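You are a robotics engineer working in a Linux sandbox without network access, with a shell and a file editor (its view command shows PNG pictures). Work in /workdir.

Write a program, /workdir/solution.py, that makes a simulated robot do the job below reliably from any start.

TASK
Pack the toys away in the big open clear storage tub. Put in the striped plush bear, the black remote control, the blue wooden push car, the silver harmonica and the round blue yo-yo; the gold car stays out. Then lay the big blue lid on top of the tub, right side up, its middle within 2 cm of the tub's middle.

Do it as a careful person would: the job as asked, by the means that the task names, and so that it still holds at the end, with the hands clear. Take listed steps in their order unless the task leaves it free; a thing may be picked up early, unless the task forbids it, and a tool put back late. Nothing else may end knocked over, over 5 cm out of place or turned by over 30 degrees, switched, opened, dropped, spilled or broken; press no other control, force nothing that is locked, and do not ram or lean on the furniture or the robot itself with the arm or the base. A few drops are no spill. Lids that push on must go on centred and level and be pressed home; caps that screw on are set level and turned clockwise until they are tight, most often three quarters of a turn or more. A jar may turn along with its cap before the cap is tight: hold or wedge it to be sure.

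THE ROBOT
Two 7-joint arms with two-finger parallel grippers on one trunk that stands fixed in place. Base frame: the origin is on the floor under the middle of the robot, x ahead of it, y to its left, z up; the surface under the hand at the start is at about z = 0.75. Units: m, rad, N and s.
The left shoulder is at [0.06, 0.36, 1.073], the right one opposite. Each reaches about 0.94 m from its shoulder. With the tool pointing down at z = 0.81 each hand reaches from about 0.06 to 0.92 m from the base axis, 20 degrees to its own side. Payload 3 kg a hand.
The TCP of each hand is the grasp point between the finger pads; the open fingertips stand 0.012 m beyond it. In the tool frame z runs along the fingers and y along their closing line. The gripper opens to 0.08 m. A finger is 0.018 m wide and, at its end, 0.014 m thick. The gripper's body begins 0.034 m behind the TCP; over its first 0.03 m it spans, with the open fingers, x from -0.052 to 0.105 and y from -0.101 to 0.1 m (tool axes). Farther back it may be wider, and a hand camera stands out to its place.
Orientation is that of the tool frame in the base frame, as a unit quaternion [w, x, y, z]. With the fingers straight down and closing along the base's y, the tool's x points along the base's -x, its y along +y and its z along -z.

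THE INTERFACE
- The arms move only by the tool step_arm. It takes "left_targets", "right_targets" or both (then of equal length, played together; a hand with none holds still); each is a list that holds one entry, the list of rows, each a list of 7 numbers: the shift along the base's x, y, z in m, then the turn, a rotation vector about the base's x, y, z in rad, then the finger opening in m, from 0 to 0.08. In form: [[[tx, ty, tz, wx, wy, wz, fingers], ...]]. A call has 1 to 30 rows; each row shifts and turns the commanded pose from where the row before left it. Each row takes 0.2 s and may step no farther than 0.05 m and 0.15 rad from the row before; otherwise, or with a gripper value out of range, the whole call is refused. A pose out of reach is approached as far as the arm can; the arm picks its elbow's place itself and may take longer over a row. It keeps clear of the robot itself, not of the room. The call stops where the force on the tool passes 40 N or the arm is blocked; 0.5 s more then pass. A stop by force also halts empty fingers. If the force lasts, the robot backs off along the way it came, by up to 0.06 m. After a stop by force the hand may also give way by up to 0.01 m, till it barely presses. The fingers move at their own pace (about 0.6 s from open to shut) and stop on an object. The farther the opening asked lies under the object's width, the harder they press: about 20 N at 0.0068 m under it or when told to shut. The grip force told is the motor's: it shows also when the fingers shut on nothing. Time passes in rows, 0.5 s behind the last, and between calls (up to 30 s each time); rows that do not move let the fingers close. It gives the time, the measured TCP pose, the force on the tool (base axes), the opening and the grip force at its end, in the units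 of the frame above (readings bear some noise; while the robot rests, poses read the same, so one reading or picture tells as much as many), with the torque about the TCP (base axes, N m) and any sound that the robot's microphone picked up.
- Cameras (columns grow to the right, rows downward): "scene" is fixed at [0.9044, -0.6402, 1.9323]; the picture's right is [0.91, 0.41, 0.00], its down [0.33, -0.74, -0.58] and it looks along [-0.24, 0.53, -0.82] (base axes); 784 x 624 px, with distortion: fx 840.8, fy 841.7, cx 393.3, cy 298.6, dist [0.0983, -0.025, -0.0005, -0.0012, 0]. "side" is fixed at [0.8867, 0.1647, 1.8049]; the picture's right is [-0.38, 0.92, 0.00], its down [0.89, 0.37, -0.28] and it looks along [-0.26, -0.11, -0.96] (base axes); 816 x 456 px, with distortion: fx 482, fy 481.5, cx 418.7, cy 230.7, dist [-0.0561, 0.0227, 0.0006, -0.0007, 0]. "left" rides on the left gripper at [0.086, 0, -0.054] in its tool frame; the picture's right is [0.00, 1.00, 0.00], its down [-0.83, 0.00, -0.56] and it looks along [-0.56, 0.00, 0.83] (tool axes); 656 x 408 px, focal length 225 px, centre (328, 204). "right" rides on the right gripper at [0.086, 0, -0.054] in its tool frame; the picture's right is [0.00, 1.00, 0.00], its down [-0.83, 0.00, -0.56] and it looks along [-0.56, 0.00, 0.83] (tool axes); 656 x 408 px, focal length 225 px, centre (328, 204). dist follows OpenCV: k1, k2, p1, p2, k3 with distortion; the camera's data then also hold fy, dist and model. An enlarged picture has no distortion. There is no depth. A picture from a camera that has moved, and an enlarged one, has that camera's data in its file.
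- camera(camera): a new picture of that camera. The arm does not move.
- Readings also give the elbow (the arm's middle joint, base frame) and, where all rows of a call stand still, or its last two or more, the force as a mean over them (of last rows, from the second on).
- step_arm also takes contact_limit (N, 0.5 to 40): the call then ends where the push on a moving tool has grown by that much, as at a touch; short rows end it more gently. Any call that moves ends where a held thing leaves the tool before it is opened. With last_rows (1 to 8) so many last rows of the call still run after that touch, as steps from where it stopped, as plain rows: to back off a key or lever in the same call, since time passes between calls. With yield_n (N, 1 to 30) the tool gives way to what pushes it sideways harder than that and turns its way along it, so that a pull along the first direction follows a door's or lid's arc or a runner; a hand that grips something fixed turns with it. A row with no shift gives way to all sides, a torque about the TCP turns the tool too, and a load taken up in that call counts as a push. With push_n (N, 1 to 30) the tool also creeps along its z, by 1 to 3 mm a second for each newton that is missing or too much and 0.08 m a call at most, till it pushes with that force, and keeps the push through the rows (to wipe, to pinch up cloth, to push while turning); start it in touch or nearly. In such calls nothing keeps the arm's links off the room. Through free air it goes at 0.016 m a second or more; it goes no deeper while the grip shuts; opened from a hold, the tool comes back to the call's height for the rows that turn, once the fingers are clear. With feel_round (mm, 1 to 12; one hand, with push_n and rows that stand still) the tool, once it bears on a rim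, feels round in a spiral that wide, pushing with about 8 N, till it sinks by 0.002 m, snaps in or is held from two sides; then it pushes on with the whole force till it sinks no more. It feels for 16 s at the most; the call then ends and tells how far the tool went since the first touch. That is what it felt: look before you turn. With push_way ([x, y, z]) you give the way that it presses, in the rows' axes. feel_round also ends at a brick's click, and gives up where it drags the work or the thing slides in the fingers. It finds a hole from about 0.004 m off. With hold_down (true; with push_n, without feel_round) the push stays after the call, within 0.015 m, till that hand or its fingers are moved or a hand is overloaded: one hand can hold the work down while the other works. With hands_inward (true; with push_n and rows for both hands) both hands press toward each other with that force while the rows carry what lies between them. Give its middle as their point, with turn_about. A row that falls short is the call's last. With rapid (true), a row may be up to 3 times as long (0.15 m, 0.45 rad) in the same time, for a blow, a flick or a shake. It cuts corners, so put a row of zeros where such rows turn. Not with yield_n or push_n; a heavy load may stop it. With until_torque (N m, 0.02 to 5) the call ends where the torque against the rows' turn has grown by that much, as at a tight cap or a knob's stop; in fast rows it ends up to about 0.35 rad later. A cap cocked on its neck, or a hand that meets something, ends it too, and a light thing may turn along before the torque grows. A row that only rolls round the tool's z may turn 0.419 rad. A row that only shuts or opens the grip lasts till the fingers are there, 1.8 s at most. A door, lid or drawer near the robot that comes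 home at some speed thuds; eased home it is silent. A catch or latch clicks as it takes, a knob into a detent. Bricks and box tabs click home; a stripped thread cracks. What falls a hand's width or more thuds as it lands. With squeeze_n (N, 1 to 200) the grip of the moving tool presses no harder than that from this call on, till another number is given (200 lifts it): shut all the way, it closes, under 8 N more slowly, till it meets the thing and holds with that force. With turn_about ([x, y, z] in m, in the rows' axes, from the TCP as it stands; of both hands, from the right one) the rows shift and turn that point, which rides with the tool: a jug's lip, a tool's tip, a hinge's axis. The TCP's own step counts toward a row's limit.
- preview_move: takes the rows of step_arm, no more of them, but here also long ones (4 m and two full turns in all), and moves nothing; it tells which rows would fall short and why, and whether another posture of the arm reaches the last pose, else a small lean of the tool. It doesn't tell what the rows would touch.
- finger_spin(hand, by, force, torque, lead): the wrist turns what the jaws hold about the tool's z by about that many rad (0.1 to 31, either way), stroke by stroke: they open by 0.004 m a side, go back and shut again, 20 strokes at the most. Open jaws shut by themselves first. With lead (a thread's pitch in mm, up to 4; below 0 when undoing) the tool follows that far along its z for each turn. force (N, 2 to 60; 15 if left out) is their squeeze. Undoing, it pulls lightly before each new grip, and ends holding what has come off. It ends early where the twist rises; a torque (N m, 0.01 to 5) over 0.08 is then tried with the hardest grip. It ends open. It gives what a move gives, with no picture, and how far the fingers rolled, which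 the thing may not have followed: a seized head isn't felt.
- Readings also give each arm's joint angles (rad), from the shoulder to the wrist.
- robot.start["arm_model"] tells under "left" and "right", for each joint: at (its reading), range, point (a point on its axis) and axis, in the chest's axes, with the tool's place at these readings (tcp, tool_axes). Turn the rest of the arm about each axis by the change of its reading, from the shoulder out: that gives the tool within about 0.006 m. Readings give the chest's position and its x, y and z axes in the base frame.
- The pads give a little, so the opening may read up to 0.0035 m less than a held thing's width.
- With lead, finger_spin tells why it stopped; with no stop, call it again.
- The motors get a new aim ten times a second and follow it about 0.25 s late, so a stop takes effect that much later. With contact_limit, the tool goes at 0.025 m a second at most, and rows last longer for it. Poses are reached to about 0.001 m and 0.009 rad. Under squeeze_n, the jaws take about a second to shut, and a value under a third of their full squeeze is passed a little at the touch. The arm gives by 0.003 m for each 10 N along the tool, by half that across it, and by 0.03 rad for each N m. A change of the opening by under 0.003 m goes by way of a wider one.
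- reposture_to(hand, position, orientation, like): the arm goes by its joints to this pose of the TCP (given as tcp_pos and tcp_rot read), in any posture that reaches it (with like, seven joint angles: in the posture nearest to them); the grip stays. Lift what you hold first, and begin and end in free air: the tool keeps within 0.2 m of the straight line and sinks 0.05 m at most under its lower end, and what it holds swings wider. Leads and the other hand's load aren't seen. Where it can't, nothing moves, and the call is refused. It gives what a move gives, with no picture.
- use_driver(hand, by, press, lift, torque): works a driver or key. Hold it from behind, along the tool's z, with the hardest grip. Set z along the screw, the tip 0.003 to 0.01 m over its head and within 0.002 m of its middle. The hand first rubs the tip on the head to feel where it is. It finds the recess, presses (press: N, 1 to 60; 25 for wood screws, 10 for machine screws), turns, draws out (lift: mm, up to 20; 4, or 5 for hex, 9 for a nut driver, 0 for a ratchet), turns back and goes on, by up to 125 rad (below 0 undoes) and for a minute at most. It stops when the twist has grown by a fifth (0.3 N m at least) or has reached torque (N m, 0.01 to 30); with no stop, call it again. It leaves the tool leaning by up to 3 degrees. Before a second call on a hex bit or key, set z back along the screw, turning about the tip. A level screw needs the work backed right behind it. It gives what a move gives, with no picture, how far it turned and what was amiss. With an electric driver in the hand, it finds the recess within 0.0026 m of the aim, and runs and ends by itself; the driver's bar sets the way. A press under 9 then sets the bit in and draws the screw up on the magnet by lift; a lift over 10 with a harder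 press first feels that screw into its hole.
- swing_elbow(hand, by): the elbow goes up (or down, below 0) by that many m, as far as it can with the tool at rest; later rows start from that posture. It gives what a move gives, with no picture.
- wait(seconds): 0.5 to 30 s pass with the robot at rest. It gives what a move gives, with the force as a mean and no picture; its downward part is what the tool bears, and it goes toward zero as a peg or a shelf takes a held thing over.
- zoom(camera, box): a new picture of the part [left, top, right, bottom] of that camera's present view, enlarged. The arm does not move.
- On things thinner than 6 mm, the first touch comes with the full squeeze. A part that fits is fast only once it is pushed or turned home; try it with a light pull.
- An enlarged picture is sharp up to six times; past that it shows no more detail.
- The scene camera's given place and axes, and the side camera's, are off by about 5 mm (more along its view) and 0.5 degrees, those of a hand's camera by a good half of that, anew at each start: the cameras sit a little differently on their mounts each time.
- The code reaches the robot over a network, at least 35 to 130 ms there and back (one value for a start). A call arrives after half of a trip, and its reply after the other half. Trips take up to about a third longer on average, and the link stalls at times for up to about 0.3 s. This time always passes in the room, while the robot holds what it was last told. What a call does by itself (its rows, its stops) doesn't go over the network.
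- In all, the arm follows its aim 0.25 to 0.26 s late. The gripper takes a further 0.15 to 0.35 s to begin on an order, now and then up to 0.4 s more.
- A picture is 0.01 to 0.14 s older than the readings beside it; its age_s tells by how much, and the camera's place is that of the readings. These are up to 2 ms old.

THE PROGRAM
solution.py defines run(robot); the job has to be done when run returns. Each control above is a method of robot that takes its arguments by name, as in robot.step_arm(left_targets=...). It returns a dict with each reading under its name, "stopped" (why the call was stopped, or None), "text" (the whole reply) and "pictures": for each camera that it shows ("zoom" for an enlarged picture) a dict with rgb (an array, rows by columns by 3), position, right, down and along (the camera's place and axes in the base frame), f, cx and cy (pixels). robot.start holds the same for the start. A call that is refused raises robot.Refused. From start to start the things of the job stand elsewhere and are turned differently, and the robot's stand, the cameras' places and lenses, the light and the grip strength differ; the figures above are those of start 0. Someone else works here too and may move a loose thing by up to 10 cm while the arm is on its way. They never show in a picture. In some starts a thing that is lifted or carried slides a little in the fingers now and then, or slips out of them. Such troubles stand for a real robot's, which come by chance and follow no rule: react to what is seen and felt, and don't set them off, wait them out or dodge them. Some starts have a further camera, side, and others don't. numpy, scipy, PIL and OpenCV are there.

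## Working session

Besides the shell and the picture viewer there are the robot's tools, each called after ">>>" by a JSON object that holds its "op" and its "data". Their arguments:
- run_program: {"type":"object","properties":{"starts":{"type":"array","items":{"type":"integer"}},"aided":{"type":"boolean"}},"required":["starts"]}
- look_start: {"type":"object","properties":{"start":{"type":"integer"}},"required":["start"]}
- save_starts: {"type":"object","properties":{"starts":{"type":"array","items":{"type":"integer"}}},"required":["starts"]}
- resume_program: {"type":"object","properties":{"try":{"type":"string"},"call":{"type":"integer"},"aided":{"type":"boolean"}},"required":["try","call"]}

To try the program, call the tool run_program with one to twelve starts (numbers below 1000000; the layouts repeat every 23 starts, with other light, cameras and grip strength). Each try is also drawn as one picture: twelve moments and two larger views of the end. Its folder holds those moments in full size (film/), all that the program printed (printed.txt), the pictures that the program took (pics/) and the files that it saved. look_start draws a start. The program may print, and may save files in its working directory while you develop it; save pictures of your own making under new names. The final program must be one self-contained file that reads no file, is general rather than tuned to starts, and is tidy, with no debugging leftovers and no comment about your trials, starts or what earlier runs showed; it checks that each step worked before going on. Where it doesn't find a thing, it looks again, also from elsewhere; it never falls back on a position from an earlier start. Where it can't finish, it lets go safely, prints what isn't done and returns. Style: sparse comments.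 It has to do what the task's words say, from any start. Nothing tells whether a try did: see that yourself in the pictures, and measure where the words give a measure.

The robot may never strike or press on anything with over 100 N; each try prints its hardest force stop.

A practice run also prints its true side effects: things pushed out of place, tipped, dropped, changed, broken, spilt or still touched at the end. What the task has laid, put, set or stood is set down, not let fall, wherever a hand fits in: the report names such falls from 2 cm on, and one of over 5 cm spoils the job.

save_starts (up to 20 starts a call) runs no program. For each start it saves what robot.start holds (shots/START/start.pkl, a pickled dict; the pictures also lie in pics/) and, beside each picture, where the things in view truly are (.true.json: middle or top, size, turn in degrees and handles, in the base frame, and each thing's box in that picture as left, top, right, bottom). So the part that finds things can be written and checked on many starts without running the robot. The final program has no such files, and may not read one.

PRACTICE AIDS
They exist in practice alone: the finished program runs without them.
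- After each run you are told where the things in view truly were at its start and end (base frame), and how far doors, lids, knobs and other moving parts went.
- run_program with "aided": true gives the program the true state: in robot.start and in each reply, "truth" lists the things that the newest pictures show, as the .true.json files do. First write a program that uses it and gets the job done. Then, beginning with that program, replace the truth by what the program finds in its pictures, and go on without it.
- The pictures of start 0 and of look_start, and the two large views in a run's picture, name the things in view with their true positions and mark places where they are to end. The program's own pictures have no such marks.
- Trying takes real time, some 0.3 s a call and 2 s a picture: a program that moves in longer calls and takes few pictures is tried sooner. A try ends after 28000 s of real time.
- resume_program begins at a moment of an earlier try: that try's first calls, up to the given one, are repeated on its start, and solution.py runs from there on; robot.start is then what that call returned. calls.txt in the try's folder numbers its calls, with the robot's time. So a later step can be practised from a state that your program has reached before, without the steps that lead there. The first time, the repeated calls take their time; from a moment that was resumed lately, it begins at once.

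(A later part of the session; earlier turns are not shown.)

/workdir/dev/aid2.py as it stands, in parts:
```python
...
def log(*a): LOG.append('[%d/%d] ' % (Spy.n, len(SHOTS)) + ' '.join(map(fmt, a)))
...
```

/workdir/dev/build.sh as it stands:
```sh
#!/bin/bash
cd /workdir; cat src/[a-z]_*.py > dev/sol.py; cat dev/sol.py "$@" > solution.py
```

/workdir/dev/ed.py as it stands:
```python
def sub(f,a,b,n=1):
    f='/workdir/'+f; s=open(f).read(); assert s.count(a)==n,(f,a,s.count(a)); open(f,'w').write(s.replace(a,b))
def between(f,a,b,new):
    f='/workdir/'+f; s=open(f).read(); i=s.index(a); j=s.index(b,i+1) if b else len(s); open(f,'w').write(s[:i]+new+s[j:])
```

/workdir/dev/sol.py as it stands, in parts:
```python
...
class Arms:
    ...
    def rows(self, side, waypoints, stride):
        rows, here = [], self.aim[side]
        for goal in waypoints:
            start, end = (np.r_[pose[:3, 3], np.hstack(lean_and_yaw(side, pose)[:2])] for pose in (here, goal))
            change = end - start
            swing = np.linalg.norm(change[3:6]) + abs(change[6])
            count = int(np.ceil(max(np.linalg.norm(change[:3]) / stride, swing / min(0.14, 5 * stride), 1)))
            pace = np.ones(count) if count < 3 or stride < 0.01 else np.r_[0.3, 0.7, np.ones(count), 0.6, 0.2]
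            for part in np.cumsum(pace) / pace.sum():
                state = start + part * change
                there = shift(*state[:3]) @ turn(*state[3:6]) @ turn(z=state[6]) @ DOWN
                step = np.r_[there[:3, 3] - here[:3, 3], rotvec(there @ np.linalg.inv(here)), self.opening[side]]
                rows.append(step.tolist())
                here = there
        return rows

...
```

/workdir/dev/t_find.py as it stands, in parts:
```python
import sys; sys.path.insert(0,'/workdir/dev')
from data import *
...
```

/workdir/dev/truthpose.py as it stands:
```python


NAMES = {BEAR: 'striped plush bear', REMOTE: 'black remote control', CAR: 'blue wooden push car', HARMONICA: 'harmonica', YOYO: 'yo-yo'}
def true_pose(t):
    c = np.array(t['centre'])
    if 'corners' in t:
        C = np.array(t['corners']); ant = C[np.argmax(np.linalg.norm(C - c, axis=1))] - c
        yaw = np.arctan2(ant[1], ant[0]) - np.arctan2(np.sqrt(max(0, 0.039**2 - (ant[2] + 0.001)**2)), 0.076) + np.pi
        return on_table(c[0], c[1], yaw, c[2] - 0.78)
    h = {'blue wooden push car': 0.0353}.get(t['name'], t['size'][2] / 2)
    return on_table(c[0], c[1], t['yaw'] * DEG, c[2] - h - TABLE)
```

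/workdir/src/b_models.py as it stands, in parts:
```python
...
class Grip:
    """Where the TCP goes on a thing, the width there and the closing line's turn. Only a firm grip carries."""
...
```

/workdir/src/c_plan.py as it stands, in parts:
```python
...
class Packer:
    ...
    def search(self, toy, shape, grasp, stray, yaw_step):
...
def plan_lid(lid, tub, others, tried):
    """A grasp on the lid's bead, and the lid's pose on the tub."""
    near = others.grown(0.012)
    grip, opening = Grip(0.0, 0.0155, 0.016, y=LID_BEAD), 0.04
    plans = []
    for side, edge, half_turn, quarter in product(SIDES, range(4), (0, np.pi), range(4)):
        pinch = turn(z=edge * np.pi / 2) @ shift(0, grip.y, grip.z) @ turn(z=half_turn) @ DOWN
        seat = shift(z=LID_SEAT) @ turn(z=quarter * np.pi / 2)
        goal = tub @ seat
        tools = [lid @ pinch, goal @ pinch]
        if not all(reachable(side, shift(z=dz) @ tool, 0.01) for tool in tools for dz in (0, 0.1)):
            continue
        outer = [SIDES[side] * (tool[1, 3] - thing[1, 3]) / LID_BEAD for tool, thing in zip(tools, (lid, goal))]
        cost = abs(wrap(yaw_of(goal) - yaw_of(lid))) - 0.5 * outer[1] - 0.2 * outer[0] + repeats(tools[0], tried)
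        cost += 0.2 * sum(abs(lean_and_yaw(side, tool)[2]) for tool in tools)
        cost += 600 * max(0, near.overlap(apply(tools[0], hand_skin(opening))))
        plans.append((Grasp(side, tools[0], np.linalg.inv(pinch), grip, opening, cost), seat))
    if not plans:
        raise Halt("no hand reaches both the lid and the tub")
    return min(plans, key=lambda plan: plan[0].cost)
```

```bash
cd /workdir; cp dev/sol.py dev/sol_012.py; for s in 47 49; do echo "== $s"; grep -v "reposture" runs/012_start$s/log.txt | cut -c1-260 | tr -s ' '; done; grep -h reposture runs/012_start*/log.txt | head -8; grep -c reposture runs/012_start*/log.txt
```

```text
== 47
[12/8] survey tub e[ 0 -1] y-0 lid e[0 0 0] y-1 t0/0 s0.85 bear e[ 2 -2 0] y6 t0/None s0.73 car e[ 1 -1 0] y-1 t0/0 s0.80 yo-y e[ 2 -1 0] y0 t0/0 s0.83 cont e[ 0 -3 0] y1 t0/0 s0.65 harm e[ 0 -1 0] y1 t0/0 s0.85
[17/10] inspect tub e[0 0] y-0
[17/10] TAKE plush bear left cost 0.000 grip (0.000 0.000 True) lean [ 0. -0.]
[19/11] recheck bear e[-1 2 0] y1 t0/None s0.72 drift 0.008
[22/12] recheck bear e[1 4 0] y4 t0/None s0.58 drift 0.006
[23/12] width 0.031
[23/12] stow fall 0.004 cost 0.014
[25/13] track True tub e[0 0] y-0
[31/13] t 66 striped plush bear moved [-0.004 -0.001 -0.001] tilt None
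[35/15] inspect tub e[0 0] y-0 bear e[-2 -1 -1] y1 t0/None s0.51
[35/15] TAKE remote control right cost 2.808 grip (0.024 0.000 True) lean [-0. -8.]
[38/16] recheck cont e[2 3 0] y1 t0/0 s0.82 drift 0.006
[41/17] recheck cont e[2 0 0] y1 t0/0 s0.78 drift 0.003
[42/17] width 0.025
[42/17] stow fall 0.008 cost 0.011
[44/18] track True tub e[0 2] y-1
[49/18] t 108 black remote control moved [ 0.001 0. -0.008] tilt 0
[55/20] inspect tub e[0 0] y-0 bear e[-2 -2 -1] y5 t0/None s0.51 cont e[ 0 -2 1] y-1 t2/0 s0.51
[55/20] TAKE push car left cost 5.137 grip (-0.002 0.000 True) lean [-13. -29.]
[57/21] recheck car e[ 0 -1 0] y-1 t0/0 s0.88 drift 0.001
[60/22] recheck car e[-1 0 0] y-1 t0/0 s0.69 drift 0.002
[61/22] width 0.037
[61/22] DRAW [-0.15 -0.028 0. ] 0.004
[63/22] feel left 0.006
[64/22] t 146 blue wooden push car moved [-0.001 -0.001 -0.004] tilt 0
[69/24] find car e[ 0 -1 0] y1 t0/0 s0.83
[73/26] inspect tub e[0 0] y-0 bear e[-2 -2 -1] y4 t0/None s0.51 cont e[ 0 -1 0] y0 t0/0 s0.51
[73/26] TAKE push car left cost 0.500 grip (-0.009 1.571 True) lean [-6. 5.]
[75/27] recheck car e[ 0 -1 0] y-0 t0/0 s0.86 drift 0.001
[78/28] recheck car e[ 0 -1 0] y-0 t0/0 s0.82 drift 0.001
[79/28] width 0.056
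[79/28] stow fall 0.000 cost 0.004
[82/29] track True tub e[0 0] y-0
[94/31] inspect tub e[1 0] y-0 bear e[-1 -2 -1] y4 t2/None s0.54 cont e[0 0 0] y-1 t0/0 s0.51 car e[ 1 0 -5] y-0 t1/0 s0.78
[94/31] TAKE harmonica right cost 2.500 grip (0.000 0.000 True) lean [24. -1.]
[97/32] recheck harm e[1 3 0] y1 t0/0 s0.87 drift 0.004
[99/32] feel left 0.003
[100/33] recheck harm e[ 0 -1 0] y5 t0/0 s0.38 drift 0.007
[101/33] width 0.028
[101/33] stow fall 0.001 cost 0.016
[103/34] track True tub e[ 3 -1] y-8
[105/34] feel left 0.004
[107/34] t 251 harmonica moved [-0.004 -0.002 -0.006] tilt 2
[117/36] inspect tub e[1 0] y-0 bear e[-4 0 1] y6 t5/None s0.50 cont e[0 0 0] y-1 t0/0 s0.51 car e[ 1 0 -5] y1 t4/0 s0.79 harm e[-5 5 0] y8 t0/2 s0.00
[117/36] TAKE yo-yo left cost 2.100 grip (0.000 0.000 True) lean [ -8. -23.]
[119/37] recheck yo-y e[ 1 -1 0] y0 t0/0 s0.88 drift 0.001
[122/38] recheck yo-y e[ 5 -1 0] y0 t0/0 s0.73 drift 0.010
[123/38] width 0.053
[123/38] stow fall 0.016 cost 0.032
[125/39] track True tub e[-1 0] y-1
[127/39] feel left 0.003
[129/39] t 303 yo-yo moved [-0.007 -0.009 -0.023] tilt 0
[138/41] inspect tub e[1 0] y-0 bear e[-3 -2 -1] y4 t0/None s0.50 cont e[ 0 -1 0] y-1 t0/0 s0.51 car e[ 0 0 -4] y0 t3/0 s0.79 harm e[-5 5 0] y8 t0/2 s0.00 yo-y e[ 1 -2 -5] y-0 t7/0 s0.87
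[138/41] TAKE lid right cost -0.020 grip (0.000 0.000 True) lean [ 0. -0.]
[141/42] recheck lid e[-2 -3 0] y2 t0/0 s0.90 drift 0.010
[143/42] STOP stopped in row 15 (right hand): the force on the tool passed its limit at 40 N (the readings are from after the stop); the commanded pose is now the measured on
[144/43] recheck lid e[-2 -3 0] y3 t0/0 s0.93 drift 0.005
[145/43] width 0.016
[151/44] held lid e[ 0 1 -1] y0 t13/12 s0.81
[151/44] track True tub e[1 1] y0
[153/45] held lid e[0 2 1] y-0 t1/1 s0.87
[153/45] track True tub e[1 1] y1
[155/46] held lid e[-1 4 2] y0 t0/1 s0.89
[155/46] track True tub e[1 1] y-0
[156/46] feel left 0.006
[159/47] track True tub e[-3 0] y1
[166/49] inspect tub e[-3 0] y1 bear e[-6 0 -1] y7 t0/None s0.50 cont e[-3 -1 0] y-0 t0/0 s0.51 car e[-2 0 -4] y1 t3/0 s0.79 harm e[-8 5 0] y9 t0/2 s0.00 yo-y e[-1 -3 -5] y-0 t7/0 s0.87 lid e[-1 0 4] y-0 t1/0 s0.74
[167/49] cpu 35.258
== 49
[12/8] survey tub e[-1 0] y0 lid e[-1 1 0] y1 t0/0 s0.87 bear e[-2 1 0] y2 t0/None s0.72 car e[ 0 -1 0] y0 t0/0 s0.77 yo-y e[0 0 0] y-0 t0/0 s0.83 cont e[0 3 0] y-0 t0/0 s0.67 harm e[1 1 0] y0 t0/0 s0.76
[17/10] inspect tub e[0 1] y0
[17/10] TAKE plush bear right cost 0.000 grip (0.000 0.000 True) lean [ 0. -0.]
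[20/11] recheck bear e[ 2 -1 0] y-1 t0/None s0.71 drift 0.006
[23/12] recheck bear e[2 0 0] y-4 t0/None s0.58 drift 0.004
[24/12] width 0.029
[24/12] stow fall 0.006 cost 0.012
[27/13] track True tub e[-1 2] y0
[33/13] t 76 striped plush bear moved [0.003 0.003 0. ] tilt None
[38/15] inspect tub e[0 1] y-0 bear e[1 0 1] y-2 t6/None s0.58
[38/15] TAKE remote control left cost 0.000 grip (0.024 0.000 True) lean [ 0. -0.]
[40/16] recheck cont e[1 1 0] y1 t0/0 s0.83 drift 0.003
[43/17] recheck cont e[0 2 0] y-0 t0/0 s0.73 drift 0.002
[44/17] width 0.025
[44/17] stow fall 0.012 cost 0.014
[46/18] track True tub e[0 1] y-0
[50/18] t 116 black remote control moved [-0.001 0. -0.011] tilt 0
[55/20] inspect tub e[0 1] y-0 bear e[2 1 0] y-2 t4/None s0.57 cont e[1 1 2] y-0 t2/0 s0.53
[55/20] TAKE push car left cost 0.500 grip (-0.009 1.571 True) lean [ 5. -6.]
[57/21] recheck car e[ 0 -1 0] y0 t0/0 s0.81 drift 0.000
[60/22] recheck car e[ 0 -1 0] y0 t0/0 s0.72 drift 0.000
[61/22] width 0.056
[61/22] stow fall 0.003 cost 0.010
[63/23] track True tub e[0 1] y-0
[68/23] t 155 blue wooden push car moved [-0.001 -0.001 -0.004] tilt 0
[73/25] inspect tub e[0 1] y-0 bear e[1 1 0] y-2 t5/None s0.57 cont e[1 0 0] y-0 t0/0 s0.52 car e[ 0 -1 -1] y-0 t1/0 s0.81
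[73/25] TAKE harmonica right cost 21.797 grip (0.000 0.000 True) lean [16. -3.]
[78/26] recheck harm e[0 2 0] y0 t0/0 s0.85 drift 0.002
[81/27] recheck harm e[1 1 0] y2 t0/0 s0.49 drift 0.002
[82/27] width 0.028
[82/27] DRAW [-0.058 0.004 0. ] 0.043
[90/29] find harm e[1 1 0] y-0 t0/0 s0.86
[95/31] inspect tub e[0 1] y-0 bear e[ 3 2 -1] y-1 t5/None s0.57 cont e[0 2 3] y-0 t1/0 s0.52 car e[ 0 -1 -3] y-0 t1/0 s0.82
[95/31] TAKE harmonica right cost 0.000 grip (0.000 0.000 True) lean [ 0. -0.]
[98/32] recheck harm e[2 2 0] y-0 t0/0 s0.90 drift 0.001
[101/33] recheck harm e[2 1 0] y-1 t0/0 s0.77 drift 0.001
[102/33] width 0.028
[102/33] stow fall 0.001 cost 0.017
[104/34] track True tub e[-1 1] y0
[115/36] inspect tub e[0 1] y-0 bear e[ 1 3 -1] y4 t4/None s0.57 cont e[0 3 3] y-0 t1/0 s0.52 car e[ 0 0 -3] y-0 t1/0 s0.81 harm e[ 0 1 -2] y-0 t4/2 s0.76
[115/36] TAKE yo-yo left cost 4.637 grip (0.000 0.000 True) lean [-27. -27.]
[117/37] recheck yo-y e[ 1 -1 0] y-0 t0/0 s0.81 drift 0.005
[120/38] recheck yo-y e[10 -7 0] y-0 t0/0 s0.71 drift 0.014
[124/39] recheck yo-y e[ 1 -1 0] y-0 t0/0 s0.81 drift 0.002
[127/39] width 0.053
[127/39] DRAW [-0.1 -0.113 0. ] 0.004
[136/41] find yo-y e[0 2 0] y-0 t0/0 s0.86
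[141/43] inspect tub e[0 1] y-0 bear e[ 1 3 -1] y4 t3/None s0.58 cont e[0 2 3] y-0 t1/0 s0.52 car e[-1 0 -2] y-0 t1/0 s0.79 harm e[ 0 1 -3] y-0 t8/2 s0.76
[141/43] TAKE yo-yo left cost 1.600 grip (0.000 0.000 True) lean [-11. -12.]
[144/44] recheck yo-y e[0 1 0] y-0 t0/0 s0.89 drift 0.002
[147/45] recheck yo-y e[0 0 0] y-0 t0/0 s0.89 drift 0.003
[148/45] width 0.053
[148/45] stow fall 0.015 cost 0.023
[151/46] track True tub e[0 0] y-0
[155/46] t 369 yo-yo moved [-0.002 0.002 -0.012] tilt 0
[160/48] inspect tub e[0 1] y-0 bear e[0 2 1] y3 t3/None s0.57 cont e[0 2 3] y-0 t1/0 s0.52 car e[ 0 -1 0] y-0 t1/0 s0.75 harm e[ 0 1 -2] y0 t7/2 s0.77 yo-y e[ 0 1 -5] y0 t5/0 s0.74
[160/48] TAKE lid left cost 0.368 grip (0.000 0.000 True) lean [ 0. -0.]
[162/49] recheck lid e[2 2 0] y-1 t0/0 s0.86 drift 0.008
[165/50] recheck lid e[2 3 0] y-1 t0/0 s0.84 drift 0.003
[166/50] width 0.016
[170/51] held lid e[ 0 -2 -1] y0 t10/10 s0.83
[170/51] track True tub e[ 0 -1] y0
[172/52] held lid e[ 0 -2 0] y-0 t1/1 s0.76
[172/52] track True tub e[ 1 -1] y-2
[174/53] held lid e[ 0 -3 0] y-0 t1/1 s0.89
[174/53] track True tub e[3 0] y-2
[175/53] t 411 clear storage tub moved [0.002 0.004 0. ] tilt 0
[175/53] feel left 0.005
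[178/54] track True tub e[ 3 -1] y-3
[185/56] inspect tub e[ 3 -1] y-3 bear e[ 6 -2 1] y1 t3/None s0.57 cont e[2 1 3] y-4 t1/0 s0.52 car e[2 1 0] y-3 t1/0 s0.75 harm e[ 2 -1 -2] y-2 t7/2 s0.77 yo-y e[ 6 3 -5] y-0 t5/0 s0.74 lid e[1 0 4] y-0 t1/0 s0.84
[186/56] cpu 26.554
[78/24]    reposture left [ 0.267  0.098  0.     2.17   0.     0.752 -3.232] [ 0.239  0.099  0.033  2.168  0.012  0.759 -3.243]
[100/29]    reposture left [0.193 0.036 0.    2.218 0.    0.89  1.399] [ 0.499  0.037 -0.307  2.22   0.014  0.887  1.389]
[90/29]    reposture left [ 0.429  0.073  0.     2.206  0.     0.75  -2.543] [ 0.478  0.075 -0.065  2.203 -0.11   0.757 -2.452]
[111/34]    reposture left [-0.484 -0.09   0.     2.152  0.     1.08  -0.482] [-0.45  -0.091 -0.033  2.154 -0.005  1.079 -0.48 ]
[115/35]    reposture left [0.539 0.449 0.    1.583 0.    1.565 0.105] [0.515 0.45  0.035 1.581 0.031 1.567 0.089]
[132/39]    reposture left [ 0.422  0.028  0.     2.348  0.     0.525 -0.824] [-0.209  0.026  0.71   2.321  0.56   0.597 -1.307]
[136/40]    reposture left [0.542 0.425 0.    1.623 0.    1.545 0.103] [0.524 0.424 0.026 1.625 0.033 1.543 0.086]
[149/43]    reposture left [-0.481 -0.092  0.     2.158  0.     1.072 -0.483] [-0.347 -0.093 -0.129  2.157 -0.014  1.072 -0.471]
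runs/012_start0/log.txt:2
runs/012_start47/log.txt:7
runs/012_start49/log.txt:2
runs/012_start53/log.txt:4
```

```bash
cd /workdir && cat > /tmp/e.py <<'E'
import sys; sys.path.insert(0,'/workdir/dev')
from ed import *
A,B,C,D,E,F,G=['src/'+n+'.py' for n in 'a_base b_models c_plan d_see e_arm f_world g_job'.split()]
sub(E,'''            pace = np.ones(count) if count < 3 or stride < 0.01 else np.r_[0.3, 0.7, np.ones(count), 0.6, 0.2]
''','''            pace = np.ones(count) if count < 3 else np.r_[0.3, 0.7, np.ones(count), 0.6, 0.3, 0.15]
''')
sub(C,'Grip(0.0, 0.0155, 0.016','Grip(0.0, 0.017, 0.016')
E
python /tmp/e.py; dev/build.sh dev/truthpose.py dev/aid2.py; cat > dev/brief.sh <<'E'
#!/bin/bash
# brief.sh RUN : notable events of each try
for d in /workdir/runs/$1_start*; do echo "== ${d##*_} $(cat $d/printed.txt 2>/dev/null | tr -d '\n' | cut -c1-200)"
python - $d <<'P'
import sys,re
for l in open(sys.argv[1]+'/log.txt'):
    l=re.sub(' +',' ',l.strip()); show=False
    if re.search('HALT|FAILED|REFUSED|DRAW|track False',l): show=True
    if 'STOP' in l and 'left the tool' not in l: show=True
    m=re.search(r'moved \[(.*)\]',l)
    if m:
        d=[abs(float(x)) for x in m[1].split()]; show=max(d)>.02 or 'gold' in l or ('tub moved' in l and max(d)>.007)
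    m=re.search(r'feel left (\S+)',l)
    if m: show=float(m[1])>.0075
    m=re.search(r'TAKE.*cost (\S+)',l)
    if m: show=float(m[1])>7
    if 'survey' in l and not l.startswith('[12/'): show=True
    if show: print('  ',re.sub(r'stopped in row (\d+) \(\w+ hand\): ',r'row \1 ',l)[:110])
P
done
E
chmod +x dev/brief.sh; dev/brief.sh 012
```

```text
== start0 
== start47 
   [61/22] DRAW [-0.15 -0.028 0. ] 0.004
   [129/39] t 303 yo-yo moved [-0.007 -0.009 -0.023] tilt 0
   [143/42] STOP row 15 the force on the tool passed its limit at 40 N (the readings are from after the stop); th
== start49 
   [73/25] TAKE harmonica right cost 21.797 grip (0.000 0.000 True) lean [16. -3.]
   [82/27] DRAW [-0.058 0.004 0. ] 0.043
   [127/39] DRAW [-0.1 -0.113 0. ] 0.004
== start53 
   [24/16] survey tub e[ 0 -1] y0 lid e[ 1 -1 0] y-0 t0/0 s0.89 bear e[ 1 -1 0] y2 t0/None s0.75 car e[1 0 0] y0 
   [101/36] DRAW [-0.146 -0.145 0. ] 0.085
   [141/47] DRAW [-0.066 0.083 0. ] 0.004
   [188/61] track False tub e[0 0] y0
```

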